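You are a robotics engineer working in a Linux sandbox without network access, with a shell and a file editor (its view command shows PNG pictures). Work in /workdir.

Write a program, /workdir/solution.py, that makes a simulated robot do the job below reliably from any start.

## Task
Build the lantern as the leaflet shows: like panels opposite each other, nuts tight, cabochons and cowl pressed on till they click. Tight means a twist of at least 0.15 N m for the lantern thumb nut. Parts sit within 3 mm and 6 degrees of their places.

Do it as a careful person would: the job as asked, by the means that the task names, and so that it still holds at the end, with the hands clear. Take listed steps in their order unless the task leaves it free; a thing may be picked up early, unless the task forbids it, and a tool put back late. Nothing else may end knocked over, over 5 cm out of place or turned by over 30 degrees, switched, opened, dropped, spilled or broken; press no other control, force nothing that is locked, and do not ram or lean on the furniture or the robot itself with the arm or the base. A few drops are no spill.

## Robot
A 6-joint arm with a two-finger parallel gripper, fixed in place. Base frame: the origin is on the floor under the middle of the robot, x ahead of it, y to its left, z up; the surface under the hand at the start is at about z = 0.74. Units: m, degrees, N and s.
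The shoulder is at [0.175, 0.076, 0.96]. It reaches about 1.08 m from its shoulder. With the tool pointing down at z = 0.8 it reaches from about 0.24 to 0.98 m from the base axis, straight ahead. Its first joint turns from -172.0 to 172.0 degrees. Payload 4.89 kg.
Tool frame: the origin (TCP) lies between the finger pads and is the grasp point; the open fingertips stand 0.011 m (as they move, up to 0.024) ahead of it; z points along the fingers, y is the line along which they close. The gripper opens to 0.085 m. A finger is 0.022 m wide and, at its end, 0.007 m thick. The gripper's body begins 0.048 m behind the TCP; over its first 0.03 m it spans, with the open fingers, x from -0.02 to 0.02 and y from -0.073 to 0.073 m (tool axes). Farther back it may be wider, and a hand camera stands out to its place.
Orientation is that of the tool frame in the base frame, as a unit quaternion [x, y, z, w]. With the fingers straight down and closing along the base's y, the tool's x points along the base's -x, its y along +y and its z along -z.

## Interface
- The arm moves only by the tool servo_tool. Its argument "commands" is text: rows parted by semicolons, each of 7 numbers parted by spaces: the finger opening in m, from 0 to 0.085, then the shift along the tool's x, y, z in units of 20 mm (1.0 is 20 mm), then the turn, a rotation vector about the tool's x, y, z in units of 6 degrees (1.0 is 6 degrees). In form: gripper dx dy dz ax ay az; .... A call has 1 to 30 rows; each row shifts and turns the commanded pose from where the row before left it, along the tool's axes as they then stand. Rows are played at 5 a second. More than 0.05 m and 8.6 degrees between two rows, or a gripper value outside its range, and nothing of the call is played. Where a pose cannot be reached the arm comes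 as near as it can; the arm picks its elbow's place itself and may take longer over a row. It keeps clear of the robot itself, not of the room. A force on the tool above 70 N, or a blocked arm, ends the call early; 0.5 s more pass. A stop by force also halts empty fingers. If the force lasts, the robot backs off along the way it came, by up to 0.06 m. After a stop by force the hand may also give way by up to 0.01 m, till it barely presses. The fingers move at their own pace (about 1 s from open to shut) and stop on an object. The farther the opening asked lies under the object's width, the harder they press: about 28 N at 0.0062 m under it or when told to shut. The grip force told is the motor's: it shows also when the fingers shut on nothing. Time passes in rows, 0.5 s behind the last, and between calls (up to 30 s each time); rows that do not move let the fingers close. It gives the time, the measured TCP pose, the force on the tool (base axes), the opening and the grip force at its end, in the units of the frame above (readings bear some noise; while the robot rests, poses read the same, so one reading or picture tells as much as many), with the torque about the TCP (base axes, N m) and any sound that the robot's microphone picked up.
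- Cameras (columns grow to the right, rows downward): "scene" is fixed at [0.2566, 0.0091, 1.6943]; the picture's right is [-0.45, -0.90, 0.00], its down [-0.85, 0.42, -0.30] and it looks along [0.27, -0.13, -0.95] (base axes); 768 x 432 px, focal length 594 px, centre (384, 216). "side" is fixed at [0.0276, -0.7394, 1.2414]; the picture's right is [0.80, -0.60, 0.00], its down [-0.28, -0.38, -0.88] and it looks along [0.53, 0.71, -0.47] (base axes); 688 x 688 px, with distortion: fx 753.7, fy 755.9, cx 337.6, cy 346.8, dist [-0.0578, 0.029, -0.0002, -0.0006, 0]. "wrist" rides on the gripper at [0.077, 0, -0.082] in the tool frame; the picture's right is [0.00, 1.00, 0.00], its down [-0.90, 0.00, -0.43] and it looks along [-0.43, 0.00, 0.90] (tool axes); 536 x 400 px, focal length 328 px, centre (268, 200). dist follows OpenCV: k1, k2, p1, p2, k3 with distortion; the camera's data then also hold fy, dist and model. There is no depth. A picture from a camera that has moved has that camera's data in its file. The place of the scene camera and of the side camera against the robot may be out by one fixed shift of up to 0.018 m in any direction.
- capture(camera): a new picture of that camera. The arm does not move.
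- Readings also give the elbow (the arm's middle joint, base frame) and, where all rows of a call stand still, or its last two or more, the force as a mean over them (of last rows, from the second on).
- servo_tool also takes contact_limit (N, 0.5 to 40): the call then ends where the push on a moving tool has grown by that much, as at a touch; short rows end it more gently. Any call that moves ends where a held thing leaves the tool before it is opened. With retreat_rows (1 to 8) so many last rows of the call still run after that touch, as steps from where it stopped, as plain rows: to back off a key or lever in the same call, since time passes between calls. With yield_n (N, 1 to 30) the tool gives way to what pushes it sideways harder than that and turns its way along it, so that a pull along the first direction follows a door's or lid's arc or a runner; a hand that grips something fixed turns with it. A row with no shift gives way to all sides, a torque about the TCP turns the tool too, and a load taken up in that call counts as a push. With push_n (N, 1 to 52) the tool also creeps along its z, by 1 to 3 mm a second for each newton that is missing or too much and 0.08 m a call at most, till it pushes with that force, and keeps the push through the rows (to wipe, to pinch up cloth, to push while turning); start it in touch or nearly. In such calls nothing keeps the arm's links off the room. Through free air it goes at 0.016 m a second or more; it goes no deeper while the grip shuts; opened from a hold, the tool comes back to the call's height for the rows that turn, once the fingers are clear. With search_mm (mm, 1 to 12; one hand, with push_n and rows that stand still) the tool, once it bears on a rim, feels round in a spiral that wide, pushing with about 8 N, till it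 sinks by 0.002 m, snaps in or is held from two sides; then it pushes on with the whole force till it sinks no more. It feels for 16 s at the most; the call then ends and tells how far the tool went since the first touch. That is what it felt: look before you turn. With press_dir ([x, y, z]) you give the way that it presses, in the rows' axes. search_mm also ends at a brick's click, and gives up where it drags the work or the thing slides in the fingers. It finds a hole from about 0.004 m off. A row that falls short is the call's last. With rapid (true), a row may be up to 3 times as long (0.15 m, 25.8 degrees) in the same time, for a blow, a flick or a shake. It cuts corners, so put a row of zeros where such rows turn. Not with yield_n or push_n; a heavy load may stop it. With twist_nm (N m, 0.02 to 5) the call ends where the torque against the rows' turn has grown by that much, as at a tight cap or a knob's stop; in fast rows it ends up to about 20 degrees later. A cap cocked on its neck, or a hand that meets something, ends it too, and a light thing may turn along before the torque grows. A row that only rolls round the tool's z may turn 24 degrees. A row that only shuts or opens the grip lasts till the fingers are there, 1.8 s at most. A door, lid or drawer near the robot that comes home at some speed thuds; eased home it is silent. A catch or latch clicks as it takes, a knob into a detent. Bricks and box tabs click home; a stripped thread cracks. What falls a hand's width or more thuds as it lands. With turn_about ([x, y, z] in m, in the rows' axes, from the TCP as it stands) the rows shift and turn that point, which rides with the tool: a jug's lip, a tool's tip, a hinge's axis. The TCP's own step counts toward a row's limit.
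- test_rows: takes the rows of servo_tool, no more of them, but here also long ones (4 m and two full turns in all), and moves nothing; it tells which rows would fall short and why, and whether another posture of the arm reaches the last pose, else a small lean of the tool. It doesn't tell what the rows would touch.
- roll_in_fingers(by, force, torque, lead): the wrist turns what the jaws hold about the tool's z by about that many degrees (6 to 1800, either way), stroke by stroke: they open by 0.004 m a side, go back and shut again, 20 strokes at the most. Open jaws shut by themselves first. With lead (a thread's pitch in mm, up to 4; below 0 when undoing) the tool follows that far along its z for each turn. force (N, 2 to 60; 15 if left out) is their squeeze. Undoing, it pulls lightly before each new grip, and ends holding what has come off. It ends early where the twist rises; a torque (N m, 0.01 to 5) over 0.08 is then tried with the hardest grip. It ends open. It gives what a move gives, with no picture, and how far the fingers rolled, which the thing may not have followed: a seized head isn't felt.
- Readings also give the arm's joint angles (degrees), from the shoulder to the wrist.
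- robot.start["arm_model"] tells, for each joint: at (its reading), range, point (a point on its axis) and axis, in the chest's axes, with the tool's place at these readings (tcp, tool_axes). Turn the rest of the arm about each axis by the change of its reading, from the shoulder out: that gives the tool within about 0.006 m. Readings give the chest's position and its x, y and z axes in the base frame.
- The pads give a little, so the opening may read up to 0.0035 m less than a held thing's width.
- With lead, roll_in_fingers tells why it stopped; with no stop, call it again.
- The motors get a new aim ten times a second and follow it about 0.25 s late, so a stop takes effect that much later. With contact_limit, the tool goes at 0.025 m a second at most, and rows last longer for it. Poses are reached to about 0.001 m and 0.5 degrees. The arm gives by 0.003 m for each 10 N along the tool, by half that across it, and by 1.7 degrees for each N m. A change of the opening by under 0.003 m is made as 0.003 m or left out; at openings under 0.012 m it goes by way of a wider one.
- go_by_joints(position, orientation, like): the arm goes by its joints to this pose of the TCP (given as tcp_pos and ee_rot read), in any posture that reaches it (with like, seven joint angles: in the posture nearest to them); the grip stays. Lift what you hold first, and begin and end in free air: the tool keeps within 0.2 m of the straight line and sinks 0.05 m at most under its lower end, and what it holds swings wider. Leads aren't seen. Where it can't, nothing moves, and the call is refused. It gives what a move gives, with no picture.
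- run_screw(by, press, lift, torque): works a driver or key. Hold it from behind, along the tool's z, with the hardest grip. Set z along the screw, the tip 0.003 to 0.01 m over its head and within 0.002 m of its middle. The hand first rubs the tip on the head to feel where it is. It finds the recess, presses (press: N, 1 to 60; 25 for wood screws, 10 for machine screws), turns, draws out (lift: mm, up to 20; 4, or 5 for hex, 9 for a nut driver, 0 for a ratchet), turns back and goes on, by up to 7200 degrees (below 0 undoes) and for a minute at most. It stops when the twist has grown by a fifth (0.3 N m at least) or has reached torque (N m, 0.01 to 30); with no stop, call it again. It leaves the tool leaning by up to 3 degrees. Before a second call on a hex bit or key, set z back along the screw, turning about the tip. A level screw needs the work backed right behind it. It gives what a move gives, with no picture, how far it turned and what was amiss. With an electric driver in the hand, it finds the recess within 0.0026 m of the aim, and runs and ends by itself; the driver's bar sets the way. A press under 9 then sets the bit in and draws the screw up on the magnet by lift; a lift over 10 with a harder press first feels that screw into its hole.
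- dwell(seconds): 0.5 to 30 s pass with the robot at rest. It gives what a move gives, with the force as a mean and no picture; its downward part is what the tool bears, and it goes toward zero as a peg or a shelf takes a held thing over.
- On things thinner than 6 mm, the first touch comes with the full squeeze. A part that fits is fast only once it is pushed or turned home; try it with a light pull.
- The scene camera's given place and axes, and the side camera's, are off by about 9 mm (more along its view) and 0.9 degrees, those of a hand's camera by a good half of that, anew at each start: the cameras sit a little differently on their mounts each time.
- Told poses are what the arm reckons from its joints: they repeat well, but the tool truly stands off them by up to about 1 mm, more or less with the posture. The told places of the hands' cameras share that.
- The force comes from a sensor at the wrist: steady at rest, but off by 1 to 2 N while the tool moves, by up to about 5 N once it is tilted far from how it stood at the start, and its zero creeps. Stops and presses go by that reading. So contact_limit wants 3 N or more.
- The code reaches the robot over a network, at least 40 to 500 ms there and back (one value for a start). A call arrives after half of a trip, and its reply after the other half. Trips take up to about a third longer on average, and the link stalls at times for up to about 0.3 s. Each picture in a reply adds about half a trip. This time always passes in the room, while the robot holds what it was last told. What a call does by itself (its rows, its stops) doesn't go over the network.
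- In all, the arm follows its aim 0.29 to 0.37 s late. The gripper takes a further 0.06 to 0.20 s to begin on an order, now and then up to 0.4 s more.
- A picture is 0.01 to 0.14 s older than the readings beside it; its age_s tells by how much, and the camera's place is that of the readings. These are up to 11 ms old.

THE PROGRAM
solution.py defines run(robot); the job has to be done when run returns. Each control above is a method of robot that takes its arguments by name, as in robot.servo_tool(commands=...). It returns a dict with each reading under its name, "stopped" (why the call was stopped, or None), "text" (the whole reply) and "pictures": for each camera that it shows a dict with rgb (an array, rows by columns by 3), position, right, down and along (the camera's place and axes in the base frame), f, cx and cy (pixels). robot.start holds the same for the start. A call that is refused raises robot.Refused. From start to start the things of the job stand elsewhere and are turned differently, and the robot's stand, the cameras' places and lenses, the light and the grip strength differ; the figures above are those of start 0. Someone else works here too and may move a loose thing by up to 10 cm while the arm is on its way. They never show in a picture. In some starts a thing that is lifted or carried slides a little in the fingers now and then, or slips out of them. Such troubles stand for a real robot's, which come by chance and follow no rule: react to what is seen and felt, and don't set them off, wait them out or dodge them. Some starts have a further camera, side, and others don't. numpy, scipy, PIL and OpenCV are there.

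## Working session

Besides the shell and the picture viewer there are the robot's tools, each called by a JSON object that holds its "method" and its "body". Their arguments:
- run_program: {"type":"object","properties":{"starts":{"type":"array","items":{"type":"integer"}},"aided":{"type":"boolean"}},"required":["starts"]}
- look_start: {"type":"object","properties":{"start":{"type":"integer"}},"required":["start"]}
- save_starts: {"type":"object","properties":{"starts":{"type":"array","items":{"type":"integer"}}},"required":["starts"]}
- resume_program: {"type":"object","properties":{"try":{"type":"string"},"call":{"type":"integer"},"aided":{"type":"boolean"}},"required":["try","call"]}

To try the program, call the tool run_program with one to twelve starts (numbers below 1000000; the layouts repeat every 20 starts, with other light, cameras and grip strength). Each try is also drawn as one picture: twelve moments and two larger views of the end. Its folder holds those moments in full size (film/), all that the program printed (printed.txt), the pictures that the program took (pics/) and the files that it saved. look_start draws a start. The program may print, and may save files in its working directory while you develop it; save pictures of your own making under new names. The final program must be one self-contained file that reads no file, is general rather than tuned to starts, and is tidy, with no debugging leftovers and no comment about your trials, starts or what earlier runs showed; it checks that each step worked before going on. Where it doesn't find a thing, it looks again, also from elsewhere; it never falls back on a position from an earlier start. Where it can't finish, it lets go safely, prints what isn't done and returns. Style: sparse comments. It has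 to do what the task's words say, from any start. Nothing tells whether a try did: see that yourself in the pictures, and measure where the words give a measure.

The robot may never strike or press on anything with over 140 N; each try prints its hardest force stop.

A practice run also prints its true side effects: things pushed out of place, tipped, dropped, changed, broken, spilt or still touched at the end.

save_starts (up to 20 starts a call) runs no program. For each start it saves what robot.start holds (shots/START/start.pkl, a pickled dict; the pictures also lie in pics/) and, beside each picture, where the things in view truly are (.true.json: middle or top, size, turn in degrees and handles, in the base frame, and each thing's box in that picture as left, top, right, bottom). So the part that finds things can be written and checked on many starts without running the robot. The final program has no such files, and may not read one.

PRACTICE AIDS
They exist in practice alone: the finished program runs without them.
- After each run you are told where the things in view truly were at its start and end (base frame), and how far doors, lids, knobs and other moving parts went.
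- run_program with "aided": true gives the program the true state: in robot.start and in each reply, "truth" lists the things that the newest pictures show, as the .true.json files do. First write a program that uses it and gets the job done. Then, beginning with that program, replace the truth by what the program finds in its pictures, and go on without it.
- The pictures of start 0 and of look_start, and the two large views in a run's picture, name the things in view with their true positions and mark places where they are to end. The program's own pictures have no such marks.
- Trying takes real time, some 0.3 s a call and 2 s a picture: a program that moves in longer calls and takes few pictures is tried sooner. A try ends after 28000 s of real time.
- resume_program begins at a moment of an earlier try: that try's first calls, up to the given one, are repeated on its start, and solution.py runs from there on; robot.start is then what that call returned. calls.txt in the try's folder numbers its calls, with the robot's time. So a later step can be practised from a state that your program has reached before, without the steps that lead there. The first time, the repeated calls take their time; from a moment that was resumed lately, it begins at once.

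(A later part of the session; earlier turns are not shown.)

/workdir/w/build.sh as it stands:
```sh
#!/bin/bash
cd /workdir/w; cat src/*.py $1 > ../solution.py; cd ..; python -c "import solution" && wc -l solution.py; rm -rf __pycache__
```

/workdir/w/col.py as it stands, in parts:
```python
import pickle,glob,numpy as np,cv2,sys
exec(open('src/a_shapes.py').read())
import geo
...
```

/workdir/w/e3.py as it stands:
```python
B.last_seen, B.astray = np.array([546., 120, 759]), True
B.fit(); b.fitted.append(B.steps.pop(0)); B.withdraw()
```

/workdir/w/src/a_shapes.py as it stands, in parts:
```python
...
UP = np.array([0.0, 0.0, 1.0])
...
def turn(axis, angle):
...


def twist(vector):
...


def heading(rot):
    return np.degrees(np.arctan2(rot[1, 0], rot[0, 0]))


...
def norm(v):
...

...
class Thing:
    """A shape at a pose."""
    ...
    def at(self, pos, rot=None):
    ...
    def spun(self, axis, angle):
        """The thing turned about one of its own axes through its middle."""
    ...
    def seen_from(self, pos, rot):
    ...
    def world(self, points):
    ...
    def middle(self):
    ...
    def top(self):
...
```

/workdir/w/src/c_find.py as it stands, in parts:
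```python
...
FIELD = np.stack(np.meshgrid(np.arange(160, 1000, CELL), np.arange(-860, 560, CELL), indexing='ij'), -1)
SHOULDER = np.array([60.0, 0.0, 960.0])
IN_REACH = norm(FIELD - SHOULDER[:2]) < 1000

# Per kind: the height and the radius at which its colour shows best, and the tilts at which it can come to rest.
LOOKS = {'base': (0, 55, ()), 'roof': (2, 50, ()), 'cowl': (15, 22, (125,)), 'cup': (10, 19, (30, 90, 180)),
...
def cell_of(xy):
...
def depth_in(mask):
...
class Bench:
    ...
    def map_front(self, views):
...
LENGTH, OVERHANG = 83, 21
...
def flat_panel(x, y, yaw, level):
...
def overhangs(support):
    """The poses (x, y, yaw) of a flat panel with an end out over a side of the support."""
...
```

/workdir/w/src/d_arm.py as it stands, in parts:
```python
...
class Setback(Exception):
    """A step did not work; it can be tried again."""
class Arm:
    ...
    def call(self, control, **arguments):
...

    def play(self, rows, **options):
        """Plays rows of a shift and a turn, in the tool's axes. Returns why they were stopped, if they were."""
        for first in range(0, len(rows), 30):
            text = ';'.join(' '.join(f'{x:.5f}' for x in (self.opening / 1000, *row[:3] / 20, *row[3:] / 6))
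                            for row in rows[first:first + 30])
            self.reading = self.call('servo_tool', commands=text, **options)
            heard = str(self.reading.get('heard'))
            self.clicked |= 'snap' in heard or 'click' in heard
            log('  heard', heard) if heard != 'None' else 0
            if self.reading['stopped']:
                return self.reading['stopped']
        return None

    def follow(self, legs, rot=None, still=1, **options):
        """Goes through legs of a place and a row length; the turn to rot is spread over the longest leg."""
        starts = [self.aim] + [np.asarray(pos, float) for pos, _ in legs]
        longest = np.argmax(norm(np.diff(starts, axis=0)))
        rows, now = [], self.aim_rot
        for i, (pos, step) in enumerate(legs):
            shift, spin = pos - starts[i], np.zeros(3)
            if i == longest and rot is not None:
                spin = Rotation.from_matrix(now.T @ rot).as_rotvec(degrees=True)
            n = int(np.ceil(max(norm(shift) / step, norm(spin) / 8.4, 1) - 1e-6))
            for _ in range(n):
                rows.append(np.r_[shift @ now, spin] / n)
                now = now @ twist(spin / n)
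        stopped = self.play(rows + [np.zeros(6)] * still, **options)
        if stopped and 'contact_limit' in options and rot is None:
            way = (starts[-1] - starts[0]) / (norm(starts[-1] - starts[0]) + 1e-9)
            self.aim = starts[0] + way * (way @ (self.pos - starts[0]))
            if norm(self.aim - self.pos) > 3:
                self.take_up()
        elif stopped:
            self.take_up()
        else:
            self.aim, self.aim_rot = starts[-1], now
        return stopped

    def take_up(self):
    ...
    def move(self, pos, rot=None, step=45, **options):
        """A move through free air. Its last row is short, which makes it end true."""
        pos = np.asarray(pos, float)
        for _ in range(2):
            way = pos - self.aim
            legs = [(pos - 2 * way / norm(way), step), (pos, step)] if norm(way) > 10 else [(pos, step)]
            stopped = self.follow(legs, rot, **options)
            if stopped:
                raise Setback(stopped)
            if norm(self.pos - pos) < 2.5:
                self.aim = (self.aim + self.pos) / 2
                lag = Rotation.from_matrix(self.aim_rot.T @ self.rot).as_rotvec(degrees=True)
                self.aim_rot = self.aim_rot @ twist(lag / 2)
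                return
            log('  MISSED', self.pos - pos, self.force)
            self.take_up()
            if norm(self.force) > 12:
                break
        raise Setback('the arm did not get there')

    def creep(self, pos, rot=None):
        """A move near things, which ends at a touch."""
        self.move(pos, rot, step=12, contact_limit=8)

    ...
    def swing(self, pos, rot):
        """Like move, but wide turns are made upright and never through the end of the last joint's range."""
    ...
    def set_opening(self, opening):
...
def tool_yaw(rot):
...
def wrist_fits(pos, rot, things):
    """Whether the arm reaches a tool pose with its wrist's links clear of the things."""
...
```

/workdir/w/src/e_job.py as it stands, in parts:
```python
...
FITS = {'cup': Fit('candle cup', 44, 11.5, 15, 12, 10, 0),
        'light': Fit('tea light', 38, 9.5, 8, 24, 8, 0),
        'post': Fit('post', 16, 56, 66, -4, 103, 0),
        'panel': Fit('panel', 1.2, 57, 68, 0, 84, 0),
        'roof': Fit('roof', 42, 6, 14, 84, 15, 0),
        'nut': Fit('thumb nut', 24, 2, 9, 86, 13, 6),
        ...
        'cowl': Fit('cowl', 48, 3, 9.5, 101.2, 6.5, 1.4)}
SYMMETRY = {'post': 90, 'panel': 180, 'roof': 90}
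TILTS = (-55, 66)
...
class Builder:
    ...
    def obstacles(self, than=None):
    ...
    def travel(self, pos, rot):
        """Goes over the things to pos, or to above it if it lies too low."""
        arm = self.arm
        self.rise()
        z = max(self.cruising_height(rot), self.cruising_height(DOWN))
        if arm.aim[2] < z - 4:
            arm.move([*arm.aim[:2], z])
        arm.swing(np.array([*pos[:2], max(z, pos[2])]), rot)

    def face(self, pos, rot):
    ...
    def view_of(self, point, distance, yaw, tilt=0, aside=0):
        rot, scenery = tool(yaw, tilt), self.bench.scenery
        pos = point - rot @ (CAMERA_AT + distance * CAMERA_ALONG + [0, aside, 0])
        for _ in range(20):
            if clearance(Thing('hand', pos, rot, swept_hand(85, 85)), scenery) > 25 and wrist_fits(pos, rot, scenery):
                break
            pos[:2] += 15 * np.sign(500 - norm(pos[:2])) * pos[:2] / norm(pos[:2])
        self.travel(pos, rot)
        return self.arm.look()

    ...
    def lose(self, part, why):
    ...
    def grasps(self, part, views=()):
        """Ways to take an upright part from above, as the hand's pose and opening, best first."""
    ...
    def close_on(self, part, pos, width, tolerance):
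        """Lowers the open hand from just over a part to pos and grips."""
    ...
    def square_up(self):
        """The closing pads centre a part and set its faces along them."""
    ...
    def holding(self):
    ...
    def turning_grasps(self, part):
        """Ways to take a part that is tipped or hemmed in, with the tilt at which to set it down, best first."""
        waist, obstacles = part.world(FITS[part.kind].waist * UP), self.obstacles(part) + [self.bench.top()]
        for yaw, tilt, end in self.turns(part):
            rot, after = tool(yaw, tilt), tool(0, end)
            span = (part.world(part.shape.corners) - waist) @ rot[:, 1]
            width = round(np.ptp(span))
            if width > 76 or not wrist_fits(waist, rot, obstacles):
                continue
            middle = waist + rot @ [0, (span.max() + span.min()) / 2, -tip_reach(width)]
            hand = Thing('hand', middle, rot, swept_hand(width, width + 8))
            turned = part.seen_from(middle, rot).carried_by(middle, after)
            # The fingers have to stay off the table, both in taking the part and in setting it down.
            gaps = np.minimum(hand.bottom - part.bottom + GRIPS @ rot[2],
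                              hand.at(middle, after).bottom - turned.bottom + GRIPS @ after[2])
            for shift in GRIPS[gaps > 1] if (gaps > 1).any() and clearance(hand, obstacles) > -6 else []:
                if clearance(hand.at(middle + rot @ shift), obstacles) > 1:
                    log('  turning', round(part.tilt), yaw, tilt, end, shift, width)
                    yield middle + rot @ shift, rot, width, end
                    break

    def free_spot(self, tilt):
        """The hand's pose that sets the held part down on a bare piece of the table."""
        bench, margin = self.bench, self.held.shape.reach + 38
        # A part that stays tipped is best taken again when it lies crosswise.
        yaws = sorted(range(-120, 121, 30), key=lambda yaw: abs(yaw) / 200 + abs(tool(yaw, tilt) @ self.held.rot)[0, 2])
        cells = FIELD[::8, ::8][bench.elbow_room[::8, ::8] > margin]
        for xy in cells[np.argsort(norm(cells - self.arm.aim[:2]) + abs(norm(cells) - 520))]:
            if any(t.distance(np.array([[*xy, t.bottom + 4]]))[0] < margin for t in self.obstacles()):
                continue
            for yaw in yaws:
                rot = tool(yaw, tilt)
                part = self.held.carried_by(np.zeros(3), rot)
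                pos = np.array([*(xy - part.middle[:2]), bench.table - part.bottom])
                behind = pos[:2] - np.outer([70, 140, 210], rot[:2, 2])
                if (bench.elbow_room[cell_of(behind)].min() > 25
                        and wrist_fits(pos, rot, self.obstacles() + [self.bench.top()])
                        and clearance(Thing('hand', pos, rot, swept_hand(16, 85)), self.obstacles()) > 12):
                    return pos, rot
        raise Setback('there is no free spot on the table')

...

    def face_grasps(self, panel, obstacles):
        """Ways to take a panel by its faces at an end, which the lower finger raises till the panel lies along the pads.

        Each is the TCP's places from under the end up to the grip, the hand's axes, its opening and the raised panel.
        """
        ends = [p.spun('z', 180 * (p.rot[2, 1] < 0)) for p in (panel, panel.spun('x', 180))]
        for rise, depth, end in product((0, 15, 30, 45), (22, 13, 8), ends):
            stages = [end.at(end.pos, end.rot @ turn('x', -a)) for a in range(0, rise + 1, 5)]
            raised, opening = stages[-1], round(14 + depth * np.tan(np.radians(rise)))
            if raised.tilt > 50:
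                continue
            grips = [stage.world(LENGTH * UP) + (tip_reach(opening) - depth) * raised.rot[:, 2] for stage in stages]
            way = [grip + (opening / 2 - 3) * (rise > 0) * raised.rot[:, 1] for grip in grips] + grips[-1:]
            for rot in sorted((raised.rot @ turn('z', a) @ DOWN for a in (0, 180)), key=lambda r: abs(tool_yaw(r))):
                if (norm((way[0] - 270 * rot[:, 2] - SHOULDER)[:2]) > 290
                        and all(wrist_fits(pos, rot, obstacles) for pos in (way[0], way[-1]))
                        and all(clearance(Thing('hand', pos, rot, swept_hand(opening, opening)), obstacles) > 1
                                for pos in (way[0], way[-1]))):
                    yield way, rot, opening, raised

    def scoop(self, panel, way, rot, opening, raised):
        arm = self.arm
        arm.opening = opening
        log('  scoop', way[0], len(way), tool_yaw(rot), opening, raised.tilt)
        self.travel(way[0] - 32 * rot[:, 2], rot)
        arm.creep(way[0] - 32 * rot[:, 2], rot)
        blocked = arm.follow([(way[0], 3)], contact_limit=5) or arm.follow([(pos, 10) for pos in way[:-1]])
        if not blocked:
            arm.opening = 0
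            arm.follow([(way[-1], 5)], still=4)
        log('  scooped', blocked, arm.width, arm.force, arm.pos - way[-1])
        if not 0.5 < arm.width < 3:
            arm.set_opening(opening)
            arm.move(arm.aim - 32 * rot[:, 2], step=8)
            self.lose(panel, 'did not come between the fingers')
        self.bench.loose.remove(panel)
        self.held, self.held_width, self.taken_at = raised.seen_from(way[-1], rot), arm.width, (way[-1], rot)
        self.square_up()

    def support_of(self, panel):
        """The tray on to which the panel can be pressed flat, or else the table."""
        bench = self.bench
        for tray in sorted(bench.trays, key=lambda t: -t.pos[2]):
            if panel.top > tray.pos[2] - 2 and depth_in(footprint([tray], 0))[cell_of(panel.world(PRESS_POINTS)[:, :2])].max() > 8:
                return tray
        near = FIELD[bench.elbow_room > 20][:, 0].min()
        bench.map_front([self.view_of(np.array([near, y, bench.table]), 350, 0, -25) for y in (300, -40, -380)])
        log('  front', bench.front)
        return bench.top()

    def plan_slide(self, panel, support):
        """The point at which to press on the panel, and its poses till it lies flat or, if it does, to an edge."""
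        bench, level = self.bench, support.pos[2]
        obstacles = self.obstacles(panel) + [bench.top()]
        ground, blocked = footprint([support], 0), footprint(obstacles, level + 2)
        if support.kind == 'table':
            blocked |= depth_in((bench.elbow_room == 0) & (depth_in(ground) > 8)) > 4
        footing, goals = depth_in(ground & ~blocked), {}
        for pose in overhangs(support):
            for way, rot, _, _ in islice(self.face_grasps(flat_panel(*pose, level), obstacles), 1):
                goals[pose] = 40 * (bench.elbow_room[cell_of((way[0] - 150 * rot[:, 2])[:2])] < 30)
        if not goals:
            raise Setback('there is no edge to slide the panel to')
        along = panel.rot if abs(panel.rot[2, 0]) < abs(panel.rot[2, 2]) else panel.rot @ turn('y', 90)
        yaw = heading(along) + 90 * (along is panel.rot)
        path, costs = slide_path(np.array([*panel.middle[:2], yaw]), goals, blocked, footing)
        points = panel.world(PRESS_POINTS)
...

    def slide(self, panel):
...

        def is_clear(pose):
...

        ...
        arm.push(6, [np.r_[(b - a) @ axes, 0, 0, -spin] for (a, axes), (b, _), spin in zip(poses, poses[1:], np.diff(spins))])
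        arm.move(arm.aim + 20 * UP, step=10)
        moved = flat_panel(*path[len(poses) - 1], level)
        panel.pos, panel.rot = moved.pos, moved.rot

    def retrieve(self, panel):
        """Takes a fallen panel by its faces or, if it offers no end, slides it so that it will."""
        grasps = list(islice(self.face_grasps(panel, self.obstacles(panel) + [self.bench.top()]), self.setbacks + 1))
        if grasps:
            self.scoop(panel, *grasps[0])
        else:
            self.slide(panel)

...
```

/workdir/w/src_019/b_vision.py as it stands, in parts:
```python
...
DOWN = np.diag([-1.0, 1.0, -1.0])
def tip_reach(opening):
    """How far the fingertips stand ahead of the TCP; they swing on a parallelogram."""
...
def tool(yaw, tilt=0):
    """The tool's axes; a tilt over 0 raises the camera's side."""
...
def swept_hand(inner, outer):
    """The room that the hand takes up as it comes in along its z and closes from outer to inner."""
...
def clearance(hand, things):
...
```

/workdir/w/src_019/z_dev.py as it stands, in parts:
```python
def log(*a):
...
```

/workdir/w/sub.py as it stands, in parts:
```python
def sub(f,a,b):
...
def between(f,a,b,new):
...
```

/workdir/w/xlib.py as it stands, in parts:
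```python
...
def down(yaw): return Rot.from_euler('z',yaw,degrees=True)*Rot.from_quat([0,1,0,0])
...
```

```bash
cd /workdir/w && export OMP_NUM_THREADS=1 OPENBLAS_NUM_THREADS=1; python - <<'E'
from sub import *
sub('c_find.py',"IN_REACH = norm(FIELD - SHOULDER[:2]) < 1000\n","IN_REACH = norm(FIELD - SHOULDER[:2]) < 1000\nBODY = 345  # how near to the base axis the hand can work\n")
between('d_arm.py',"    def play(self","            heard = ",'''    def commands(self, rows):
        return ';'.join(' '.join(f'{x:.5f}' for x in (self.opening / 1000, *row[:3] / 20, *row[3:] / 6)) for row in rows)

    def reaches(self, *poses):
        """Asks the robot whether it can go through the poses, coming from over the table."""
        poses = [(self.aim, self.aim_rot), (np.array([500, 0, 1000]), DOWN), *poses]
        rows = [np.r_[(b - a) @ rot, turn_between(rot, new_rot)] for (a, rot), (b, new_rot) in zip(poses, poses[1:])]
        return 'short' not in self.call('test_rows', commands=self.commands(rows))['text']

    def play(self, rows, **options):
        """Plays rows of a shift and a turn, in the tool's axes. Returns why they were stopped, if they were."""
        for first in range(0, len(rows), 30):
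            self.reading = self.call('servo_tool', commands=self.commands(rows[first:first + 30]), **options)
''')
sub('d_arm.py',"spin = Rotation.from_matrix(now.T @ rot).as_rotvec(degrees=True)","spin = turn_between(now, rot)")
between('d_arm.py',"        pos = np.asarray(pos, float)\n        for _ in range(2)","    def creep",'''        pos, start, start_rot = np.asarray(pos, float), self.aim, self.aim_rot
        for _ in range(2):
            way = pos - self.aim
            legs = [(pos - 2 * way / norm(way), step), (pos, step)] if norm(way) > 10 else [(pos, step)]
            stopped = self.follow(legs, rot, **options)
            if stopped:
                raise Setback(stopped)
            if norm(self.pos - pos) < 2.5:
                self.aim = (self.aim + self.pos) / 2
                self.aim_rot = self.aim_rot @ twist(turn_between(self.aim_rot, self.rot) / 2)
                return
            log('  MISSED', self.pos - pos, self.force)
            self.take_up()
            if norm(self.force) > 12:
                break
        # At the end of its reach the arm may be unable to go any way but back.
        self.follow([(start, step)], start_rot)
        raise Setback('the arm did not get there')

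''')
sub('a_shapes.py',"def heading(rot):","def turn_between(rot, new_rot):\n    return Rotation.from_matrix(rot.T @ new_rot).as_rotvec(degrees=True)\n\n\ndef heading(rot):")
sub('e_job.py',"""        arm.swing(np.array([*pos[:2], max(z, pos[2])]), rot)
""","""        halfway = (arm.aim + pos)[:2] / 2
        if norm(halfway) < BODY + 30 and norm((arm.aim - pos)[:2]) > 200:
            arm.move([*halfway * (BODY + 90) / norm(halfway), max(z, pos[2])])
        arm.swing(np.array([*pos[:2], max(z, pos[2])]), rot)
""")
sub('e_job.py',"""            if clearance(Thing('hand', pos, rot, swept_hand(85, 85)), scenery) > 25 and wrist_fits(pos, rot, scenery):
""","""            room = clearance(Thing('hand', pos, rot, swept_hand(85, 85)), scenery)
            if room > 25 and norm(pos[:2]) > BODY - 30 and wrist_fits(pos, rot, scenery):
""")
between('e_job.py',"    def face_grasps(self","    def support_of",'''    def face_grasps(self, panel, obstacles):
        """Ways to take a panel by its faces at an end, which the lower finger raises till the panel lies along the pads."""
        ends = [p.spun('z', 180 * (p.rot[2, 1] < 0)) for p in (panel, panel.spun('x', 180))]
        for rise, depth, end in product((0, 15, 30, 45), (22, 13, 10), ends):
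            stages = [end.at(end.pos, end.rot @ turn('x', -a)) for a in range(0, rise + 1, 5)]
            raised, opening = stages[-1], round(14 + depth * np.tan(np.radians(rise)))
            if raised.tilt > 50:
                continue
            grips = [stage.world(LENGTH * UP) + (tip_reach(opening) - depth) * raised.rot[:, 2] for stage in stages]
            way = [grip + (opening / 2 - 2) * (rise > 0) * raised.rot[:, 1] for grip in grips] + grips[-1:]
            for rot in sorted((raised.rot @ turn('z', a) @ DOWN for a in (0, 180)), key=lambda r: abs(tool_yaw(r))):
                poses = [(way[0], rot), (way[-1], rot)]
                poses += [(raised.pos + (FITS['panel'].tips + tip_reach(0)) * UP, tool(tool_yaw(rot)))] * (rise > 0)
                hands = [Thing('hand', *pose, swept_hand(opening, opening)) for pose in poses]
                if (all(wrist_fits(*pose, obstacles) and clearance(hand, obstacles) > 0.5 for pose, hand in zip(poses, hands))
                        and self.arm.reaches((way[0] - 45 * rot[:, 2] + 150 * UP, tool(tool_yaw(rot))),
                                             (way[0] - 45 * rot[:, 2], rot), *poses)):
                    yield Scoop(way, rot, opening, raised)

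    def scoop(self, panel, way, rot, opening, raised):
        arm = self.arm
        arm.opening = opening
        log('  scoop', way[0], len(way), tool_yaw(rot), opening, raised.tilt)
        self.travel(way[0] - 32 * rot[:, 2], rot)
        arm.creep(way[0] - 32 * rot[:, 2], rot)
        blocked = arm.follow([(way[0], 3)], contact_limit=5) or arm.follow([(pos, 10) for pos in way[:-1]])
        if not blocked:
            arm.opening = 0
            arm.follow([(way[-1], 5)], still=4)
        log('  scooped', blocked, arm.width, arm.force, arm.pos - way[-1])
        if not 0.5 < arm.width < 3:
            arm.set_opening(opening)
            arm.move(arm.aim - 32 * rot[:, 2], step=8)
            self.lose(panel, 'did not come between the fingers')
        self.bench.loose.remove(panel)
        self.held, self.held_width, self.taken_at = raised.seen_from(way[-1], rot), arm.width, (way[-1], rot)
        self.square_up()
        if len(way) > 2:
            self.regrip(Thing('panel', raised.pos, turn('z', tool_yaw(rot))))

    def regrip(self, panel):
        """A raised panel is held only by its very end, so it is stood on its foot and taken again farther down."""
        arm, fit, rot = self.arm, FITS['panel'], panel.rot @ DOWN
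        pos = panel.pos + (fit.tips + tip_reach(fit.width)) * UP
        arm.move(arm.aim + 20 * UP, step=6)
        arm.move(pos + (LENGTH - fit.tips + 8) * UP, rot)
        arm.follow([(pos, 1.5)], contact_limit=3)
        log('  stood', arm.pos - pos, arm.force, arm.width)
        if not self.holding():
            self.lose(panel, 'left the fingers')
        arm.set_opening(13)
        self.held = None
        self.close_on(panel, pos, fit.width, 1.3)
        self.square_up()

''')
sub('e_job.py',"SYMMETRY = {","# way: the TCP's places from under a panel's end up to the grip; raised: the panel's pose then.\nScoop = namedtuple('Scoop', 'way rot opening raised')\nSYMMETRY = {")
sub('e_job.py',"""        near = FIELD[bench.elbow_room > 20][:, 0].min()
        bench.map_front([self.view_of(np.array([near, y, bench.table]), 350, 0, -25) for y in (300, -40, -380)])
""","""        if not bench.front:
            bench.map_front([self.view_of(np.array([BODY + 50, y, bench.table]), 400, 0, -25) for y in (300, -60, -420)])
""")
between('e_job.py',"        footing, goals = depth_in","        along = panel.rot",'''        footing = depth_in(ground & ~blocked & (norm(FIELD) > BODY - 15))
        scoops = {pose: scoop for pose in overhangs(support) if norm(pose[:2] - panel.middle[:2]) > 20
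                  for scoop in islice(self.face_grasps(flat_panel(*pose, level), obstacles), 1)}
        if not scoops:
            raise Setback('there is no edge to slide the panel to')
        # A goal is the better, the more others lie beside it, and with bare table under the hand.
        goals = {pose: 15 * (7 - (norm(np.array([*scoops]) - pose) < 50).sum())
                 + 30 * (bench.elbow_room[cell_of((way[0] - 150 * rot[:, 2])[:2])] < 30)
                 for pose, (way, rot, _, _) in scoops.items()}
''')
sub('e_job.py',"""        arm.move(arm.aim + 20 * UP, step=10)
        moved = flat_panel(*path[len(poses) - 1], level)
        panel.pos, panel.rot = moved.pos, moved.rot
""","""        moved = flat_panel(*path[len(poses) - 1], level)
        panel.pos, panel.rot = moved.pos, moved.rot
        arm.move(arm.aim + 20 * UP, step=10)
""")
sub('e_job.py',"""        grasps = list(islice(self.face_grasps(panel, self.obstacles(panel) + [self.bench.top()]), self.setbacks + 1))
        if grasps:
            self.scoop(panel, *grasps[0])
""","""        scoop = next(self.face_grasps(panel, self.obstacles(panel) + [self.bench.top()]), None)
        if scoop:
            self.scoop(panel, *scoop)
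""")
E
python mkx.py 019_start28 9 e3.py && ./build.sh x_res.py
```

```text
1853 solution.py
```

{"method": "resume_program", "body": {"try": "019_start28", "call": 285}}

```text
start 28: the program crashed; ended at 957 s after 103 calls; force stops 0; side effects: none; picture: runs/030_start28/film.png
truly, at the start (base frame, m): lantern base middle [0.704, -0.262, 0.796], turned -119.0 degrees; grooved post middle [0.745, 0.04, 0.788], turned -96.0 degrees; grooved post middle [0.739, -0.014, 0.788], turned -96.0 degrees; grooved post middle [0.733, -0.068, 0.788], turned -96.0 degrees; grooved post middle [0.727, -0.121, 0.788], turned -96.0 degrees; brass lantern panel middle [0.593, 0.032, 0.785], turned -96.0 degrees; brass lantern panel middle [0.65, -0.089, 0.785], turned -96.0 degrees; copper lantern panel middle [0.58, -0.081, 0.785], turned -96.0 degrees; copper lantern panel middle [0.663, 0.025, 0.785], turned -96.0 degrees; candle cup middle [0.69, -0.586, 0.754], turned -89.0 degrees; tea light middle [0.768, -0.585, 0.762], turned -89.0 degrees; lantern roof middle [0.735, -0.46, 0.765], turned -89.0 degrees; lantern thumb nut middle [0.624, -0.413, 0.761], turned -89.0 degrees; resin cabochon middle [0.583, -0.484, 0.762], turned -11.0 degrees; lantern thumb nut middle [0.625, -0.467, 0.761], turned -89.0 degrees; resin cabochon middle [0.572, -0.526, 0.762], turned 71.0 degrees
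truly, at the end (base frame, m): lantern base middle [0.704, -0.262, 0.796], turned -119.0 degrees; grooved post middle [0.765, -0.245, 0.794], turned -118.0 degrees; grooved post middle [0.722, -0.324, 0.794], turned -119.0 degrees; grooved post middle [0.643, -0.28, 0.794], turned -119.0 degrees; grooved post middle [0.686, -0.201, 0.794], turned -119.0 degrees; brass lantern panel middle [0.683, -0.302, 0.795], turned -29.0 degrees; brass lantern panel middle [0.726, -0.223, 0.795], turned -29.0 degrees; copper lantern panel middle [0.547, 0.153, 0.741], turned -180.0 degrees; copper lantern panel middle [0.665, -0.241, 0.795], turned -119.0 degrees; candle cup middle [0.704, -0.262, 0.776], turned -88.0 degrees; tea light middle [0.705, -0.262, 0.786], turned -107.0 degrees; lantern roof middle [0.735, -0.46, 0.765], turned -89.0 degrees; lantern thumb nut middle [0.624, -0.413, 0.761], turned -89.0 degrees; resin cabochon middle [0.583, -0.484, 0.762], turned -11.0 degrees; lantern thumb nut middle [0.625, -0.467, 0.761], turned -89.0 degrees; resin cabochon middle [0.572, -0.526, 0.762], turned 71.0 degrees
Setback: the arm did not get there
Setback: the arm did not get there
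Setback: the arm did not get there
Setback: the arm did not get there
Setback: the arm did not get there
Setback: the arm did not get there
Setback: the arm did not get there
Setback: the arm did not get there
Setback: the arm did not get there
Traceback (most recent call last):
  File "solution.py", line 1853, in run
    B.fit(); b.fitted.append(B.steps.pop(0)); B.withdraw()
    ~~~~~^^
  File "solution.py", line 1808, in fit
    raise Setback(f'the {FITS[place.kind].name} could not be fitted')
<run_path>.Setback: the panel could not be fitted
```

```bash
cd /workdir/w && export OMP_NUM_THREADS=1 OPENBLAS_NUM_THREADS=1; grep -v ^look ../runs/030_start28/log.txt | head -60; sed -i 's/546., 120/580., -80/' e3.py; python mkx.py 019_start28 9 e3.py && ./build.sh x_res.py
```

```text
  found panel [545.39 194.65 742.06] 90 0.85 True
  close look [545.69 153.15 742.28] 89.78 [-0.01  1.    0.  ] 0.85
  MISSED [ 87.79 -38.7  -16.04] [ 0.6  1.  -0.1]
  MISSED [ 87.89 -38.7  -15.84] [0.4 0.8 0.1]
SETBACK the arm did not get there 705.9 [541.8 144.9 892.4] 85.2
  close look [545.72 153.17 742.38] 89.96 [-0.02 -1.    0.  ] 0.86
  MISSED [ 83.49 -33.   -14.74] [ 0.8 -0.2  0.1]
  MISSED [ 83.69 -33.2  -14.74] [ 0.8  0.3 -0.1]
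SETBACK the arm did not get there 737.5 [544.  163.7 892. ] 85.2
  close look [545.74 153.14 742.28] 89.88 [0.01 1.   0.  ] 0.85
  MISSED [ 87.79 -38.1  -14.44] [0.8 0.7 0. ]
  MISSED [ 88.09 -38.1  -14.34] [ 0.8  0.9 -0.1]
SETBACK the arm did not get there 769.4 [542.2 144.6 891.3] 85.2
  close look [545.62 153.25 742.3 ] 89.85 [-0.01  1.    0.  ] 0.85
  MISSED [ 84.49 -31.9  -14.44] [0.8 0.5 0.5]
  MISSED [ 84.99 -31.9  -14.24] [0.5 0.1 0.4]
SETBACK the arm did not get there 801.7 [543.4 161.9 892.2] 85.2
  close look [545.6  153.18 742.23] 89.95 [0.01 1.   0.  ] 0.85
  MISSED [ 87.09 -38.7  -15.84] [1.2 0.7 0.1]
  MISSED [ 87.49 -38.7  -15.84] [ 1.   0.5 -0.2]
SETBACK the arm did not get there 832.4 [541.9 144.8 891.1] 85.2
  close look [545.75 153.12 742.41] 89.9 [0.01 1.   0.  ] 0.85
  MISSED [ 84.09 -32.1  -14.84] [1.3 0.  0.5]
  MISSED [ 84.19 -32.1  -14.84] [ 1.2 -0.1  0.5]
SETBACK the arm did not get there 863.3 [543.3 161.3 891. ] 85.2
  close look [545.66 153.19 742.12] 89.97 [ 0. -1.  0.] 0.85
  MISSED [ 87.79 -38.9  -15.14] [1.2 0.4 0.1]
  MISSED [ 87.89 -38.9  -15.14] [1.1 0.5 0.1]
SETBACK the arm did not get there 894.5 [541.8 143.3 892.4] 85.2
  close look [545.67 153.22 742.46] 89.96 [ 0. -1.  0.] 0.85
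  MISSED [ 84.79 -34.2  -14.84] [1.2 0.4 0. ]
  MISSED [ 85.29 -34.1  -14.74] [1.2 0.5 0. ]
SETBACK the arm did not get there 926.0 [544.1 164.  892.5] 85.2
  close look [545.57 153.11 742.36] 89.76 [ 0.01 -1.    0.  ] 0.84
  MISSED [ 87.39 -38.8  -14.84] [0.5 0.9 0. ]
  MISSED [ 87.99 -38.4  -14.74] [0.7 1.3 0.1]
SETBACK the arm did not get there 956.9 [542.6 144.7 890.8] 85.2
1853 solution.py
```

{"method": "resume_program", "body": {"try": "019_start28", "call": 254}}

```text
start 28: the program ran to its end; ended at 633 s after 34 calls; force stops 0; side effects: none; picture: runs/031_start28/film.png
truly, at the start (base frame, m): lantern base middle [0.704, -0.262, 0.796], turned -119.0 degrees; grooved post middle [0.745, 0.04, 0.788], turned -96.0 degrees; grooved post middle [0.739, -0.014, 0.788], turned -96.0 degrees; grooved post middle [0.733, -0.068, 0.788], turned -96.0 degrees; grooved post middle [0.727, -0.121, 0.788], turned -96.0 degrees; brass lantern panel middle [0.593, 0.032, 0.785], turned -96.0 degrees; brass lantern panel middle [0.65, -0.089, 0.785], turned -96.0 degrees; copper lantern panel middle [0.58, -0.081, 0.785], turned -96.0 degrees; copper lantern panel middle [0.663, 0.025, 0.785], turned -96.0 degrees; candle cup middle [0.69, -0.586, 0.754], turned -89.0 degrees; tea light middle [0.768, -0.585, 0.762], turned -89.0 degrees; lantern roof middle [0.735, -0.46, 0.765], turned -89.0 degrees; lantern thumb nut middle [0.624, -0.413, 0.761], turned -89.0 degrees; resin cabochon middle [0.583, -0.484, 0.762], turned -11.0 degrees; lantern thumb nut middle [0.625, -0.467, 0.761], turned -89.0 degrees; resin cabochon middle [0.572, -0.526, 0.762], turned 71.0 degrees
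truly, at the end (base frame, m): lantern base middle [0.704, -0.262, 0.796], turned -119.0 degrees; grooved post middle [0.765, -0.245, 0.794], turned -118.0 degrees; grooved post middle [0.722, -0.324, 0.794], turned -119.0 degrees; grooved post middle [0.643, -0.28, 0.794], turned -119.0 degrees; grooved post middle [0.686, -0.201, 0.794], turned -119.0 degrees; brass lantern panel middle [0.683, -0.302, 0.795], turned -29.0 degrees; brass lantern panel middle [0.726, -0.223, 0.795], turned -29.0 degrees; copper lantern panel middle [0.744, -0.284, 0.795], turned -118.0 degrees; copper lantern panel middle [0.665, -0.241, 0.795], turned -119.0 degrees; candle cup middle [0.704, -0.262, 0.776], turned -88.0 degrees; tea light middle [0.705, -0.262, 0.786], turned -107.0 degrees; lantern roof middle [0.735, -0.46, 0.765], turned -89.0 degrees; lantern thumb nut middle [0.624, -0.413, 0.761], turned -89.0 degrees; resin cabochon middle [0.583, -0.484, 0.762], turned -11.0 degrees; lantern thumb nut middle [0.625, -0.467, 0.761], turned -89.0 degrees; resin cabochon middle [0.572, -0.526, 0.762], turned 71.0 degrees
```

```bash
cd /workdir/w && grep -v ^look ../runs/031_start28/log.txt | head -60
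```

```text
  found panel [577.14 -74.91 744.51] 1 0.46 True
  found panel [580.32 -86.82 752.37] 11 0.56 True
  close look [578.83 -78.57 795.2 ] 11.38 [0.19 0.05 0.98] 0.55
  scoop [577.38 -70.02 838.31] 2 83.93 14 11.38
  scooped None 1.2 [ 1.7 -0.1  0.2] [ 0.22 -0.18  0.29]
  held [-0.    0.   85.48] 1.2 27.1
  lantern [ 703.74 -262.21  754.45] 61.44 [-0.02 -0.03] 0.25 0.69
  over [  0.14   0.42 107.77] [61.44  0.  ]
  lowered 2.9 [ 0.37 -0.49] [0.  0.2 0.2] stopped in row 6: the force on the tool changed by
  lantern [ 703.86 -262.12  754.45] 61.36 [0.13 0.09] -0.08 0.63
  in place 2.0 0.62 0.6
```

```bash
cd /workdir/w && export OMP_NUM_THREADS=1 OPENBLAS_NUM_THREADS=1; python - <<'E'
from sub import *
sub('e_job.py',"""            bench.map_front([self.view_of(np.array([BODY + 50, y, bench.table]), 400, 0, -25) for y in (300, -60, -420)])
""","""            stations = ((300, 90), (0, 90), (-350, -90))
            bench.map_front([self.view_of(np.array([BODY + 60, y, bench.table]), 420, yaw) for y, yaw in stations])
""")
sub('e_job.py',"""                if clearance(hand.at(middle + rot @ shift), obstacles) > 1:
                    log('  turning', round(part.tilt), yaw, tilt, end, shift, width)
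                    yield middle + rot @ shift, rot, width, end
                    break
""","""                pos = middle + rot @ shift
                if clearance(hand.at(pos), obstacles) > 1:
                    log('  turning', round(part.tilt), yaw, tilt, end, shift, width)
                    if self.arm.can_lower(pos, rot):
                        yield pos, rot, width, end
                    break
""")
sub('e_job.py',"""                        and clearance(Thing('hand', pos, rot, swept_hand(16, 85)), self.obstacles()) > 12):
""","""                        and clearance(Thing('hand', pos, rot, swept_hand(16, 85)), self.obstacles()) > 12
                        and self.arm.can_lower(pos, rot)):
""")
between('d_arm.py',"    def reaches(self","        rows = [np.r_[(b",'''    def can_lower(self, pos, rot, *then):
        """Asks the robot whether it can bring the hand down to a pose and go on through further ones."""
        poses = [(self.aim, self.aim_rot), (np.array([500, 0, 1000]), DOWN), (pos + 160 * UP, tool(tool_yaw(rot))),
                 (pos + 160 * UP, rot), (pos, rot), *then]
''')
sub('e_job.py',"""                        and self.arm.reaches((way[0] - 45 * rot[:, 2] + 150 * UP, tool(tool_yaw(rot))),
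                                             (way[0] - 45 * rot[:, 2], rot), *poses)):
""","""                        and self.arm.can_lower(way[0] - 40 * rot[:, 2], rot, *poses)):
""")
E
sed -i 's/580., -80/546., 120/' e3.py; python mkx.py 019_start28 9 e3.py && ./build.sh x_res.py
```

```text
1857 solution.py
```

{"method": "resume_program", "body": {"try": "019_start28", "call": 285}}

```text
start 28: the program ran to its end; ended at 845 s after 115 calls; force stops 0; side effects: none; picture: runs/032_start28/film.png
truly, at the start (base frame, m): lantern base middle [0.704, -0.262, 0.796], turned -119.0 degrees; grooved post middle [0.745, 0.04, 0.788], turned -96.0 degrees; grooved post middle [0.739, -0.014, 0.788], turned -96.0 degrees; grooved post middle [0.733, -0.068, 0.788], turned -96.0 degrees; grooved post middle [0.727, -0.121, 0.788], turned -96.0 degrees; brass lantern panel middle [0.593, 0.032, 0.785], turned -96.0 degrees; brass lantern panel middle [0.65, -0.089, 0.785], turned -96.0 degrees; copper lantern panel middle [0.58, -0.081, 0.785], turned -96.0 degrees; copper lantern panel middle [0.663, 0.025, 0.785], turned -96.0 degrees; candle cup middle [0.69, -0.586, 0.754], turned -89.0 degrees; tea light middle [0.768, -0.585, 0.762], turned -89.0 degrees; lantern roof middle [0.735, -0.46, 0.765], turned -89.0 degrees; lantern thumb nut middle [0.624, -0.413, 0.761], turned -89.0 degrees; resin cabochon middle [0.583, -0.484, 0.762], turned -11.0 degrees; lantern thumb nut middle [0.625, -0.467, 0.761], turned -89.0 degrees; resin cabochon middle [0.572, -0.526, 0.762], turned 71.0 degrees
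truly, at the end (base frame, m): lantern base middle [0.704, -0.262, 0.796], turned -119.0 degrees; grooved post middle [0.765, -0.244, 0.794], turned -119.0 degrees; grooved post middle [0.722, -0.323, 0.794], turned -117.0 degrees; grooved post middle [0.643, -0.28, 0.794], turned -119.0 degrees; grooved post middle [0.686, -0.201, 0.794], turned -119.0 degrees; brass lantern panel middle [0.683, -0.302, 0.795], turned -29.0 degrees; brass lantern panel middle [0.726, -0.223, 0.795], turned -29.0 degrees; copper lantern panel middle [0.743, -0.283, 0.795], turned 61.0 degrees; copper lantern panel middle [0.665, -0.241, 0.795], turned -119.0 degrees; candle cup middle [0.704, -0.262, 0.776], turned -88.0 degrees; tea light middle [0.705, -0.262, 0.786], turned -107.0 degrees; lantern roof middle [0.735, -0.46, 0.765], turned -89.0 degrees; lantern thumb nut middle [0.624, -0.413, 0.761], turned -89.0 degrees; resin cabochon middle [0.583, -0.484, 0.762], turned -11.0 degrees; lantern thumb nut middle [0.625, -0.467, 0.761], turned -89.0 degrees; resin cabochon middle [0.572, -0.526, 0.762], turned 71.0 degrees
```

```bash
cd /workdir/w && grep -v ^look ../runs/032_start28/log.txt | head -60
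```

```text
  found panel [545.61 111.65 741.87] 90 0.85 True
  close look [545.69 153.24 742.58] 89.81 [-0.01 -1.    0.  ] 0.85
  front (np.float64(444.0), np.float64(-0.0))
  plan table 740.45 True 55 [545.69 153.24 742.58] [545.69 153.24 -89.69] [ 464.5  260.  -180. ] [0. 0. 0. 0. 0. 0. 0. 0. 0. 0. 0. 0. 0. 0. 0.]
  slide 15 15 45.0
  pushed 6 {} [-81.13 106.09   0.1 ] [ 0.1 -2.   4.9]  
  close look [460.46 253.38 742.02] 89.7 [0.01 1.   0.01] 0.81
  scoop [429.62 251.1  754.29] 11 -85.21 36 44.71
  scooped None 2.0 [1.7 0.8 4.9] [-0.6   0.15  2.01]
  held [ 0.    0.   84.12] 2.0 27.5
  stood [-0.13  0.64 13.41] [0.1 0.4 0.1] 1.2
  at grasp [-0.03  0.74  0.41] [-85.06  -0.18] 13.0
  held [-0.56  0.   81.6 ] 1.2 26.6
  lantern [ 703.38 -262.29  754.45] 61.31 [-0.38 -0.11] 0.12 0.69
  over [ -0.02   0.2  106.85] [-118.69    0.  ]
  lowered 1.3 [0.49 0.1 ] [ 0.5  0.4 -0.2] stopped in row 6: the force on the tool changed by
  lantern [ 702.88 -262.34  754.45] 61.35 [-0.5  -0.05] 0.04 0.7
  in place 1.0 0.57 0.54
```

```bash
cd /workdir/w && export OMP_NUM_THREADS=1 OPENBLAS_NUM_THREADS=1; cat > x_drop.py <<'E'


def run(robot):
    B = Builder(robot); arm = B.arm
    rng = np.random.default_rng(int(abs(1e4 * np.sum(robot.start['tcp_pos']))) + int(robot.start['pictures']['wrist']['rgb'].sum()) % 1000)
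    state = dict(left=None, drops=0)
    play, lift = arm.play, B.lift

    def my_lift():
        if B.held.kind == 'panel' and state['drops'] < 11 - len(B.bench.fitted) - 1 + 2 * (len(B.bench.fitted) - 6) - 3 and not state.get(len(B.bench.fitted)):
            state[len(B.bench.fitted)] = True
            state['left'] = int(rng.integers(4, 19))
        lift()

    def my_play(rows, **options):
        if state['left'] is None:
            return play(rows, **options)
        if state['left'] >= len(rows):
            state['left'] -= len(rows)
            return play(rows, **options)
        n, state['left'] = state['left'], None
        rows = list(rows[:n + 3]) + [np.zeros(6)] * 2
        text = arm.commands(rows).split(';')
        text = [t if i < n else '0.014 ' + t.split(' ', 1)[1] for i, t in enumerate(text)]
        arm.reading = robot.servo_tool(commands=';'.join(text))
        arm.take_up(); arm.set_opening(0)
        state['drops'] += 1
        log('DROP', arm.pos, arm.reading['t'], arm.width)
        return 'dropped on purpose'

    def armed_lift():
        if B.held.kind == 'panel' and not state.get(len(B.bench.fitted)) and state['drops'] < 3:
            state[len(B.bench.fitted)] = True
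            state['left'] = int(rng.integers(4, 19))
        lift()

    arm.play, B.lift = my_play, armed_lift
    first = int(rng.integers(6, 9))
    for k in range(6, first):
        state[k] = True
    B.steps = B.steps[:10]
    for stage in (B.build, B.withdraw):
        try:
            stage()
        except Setback as setback:
            print('Stopped:', setback)
    print('left', len(B.steps), 'drops', state['drops'])
E
./build.sh x_drop.py
```

```text
1890 solution.py
```

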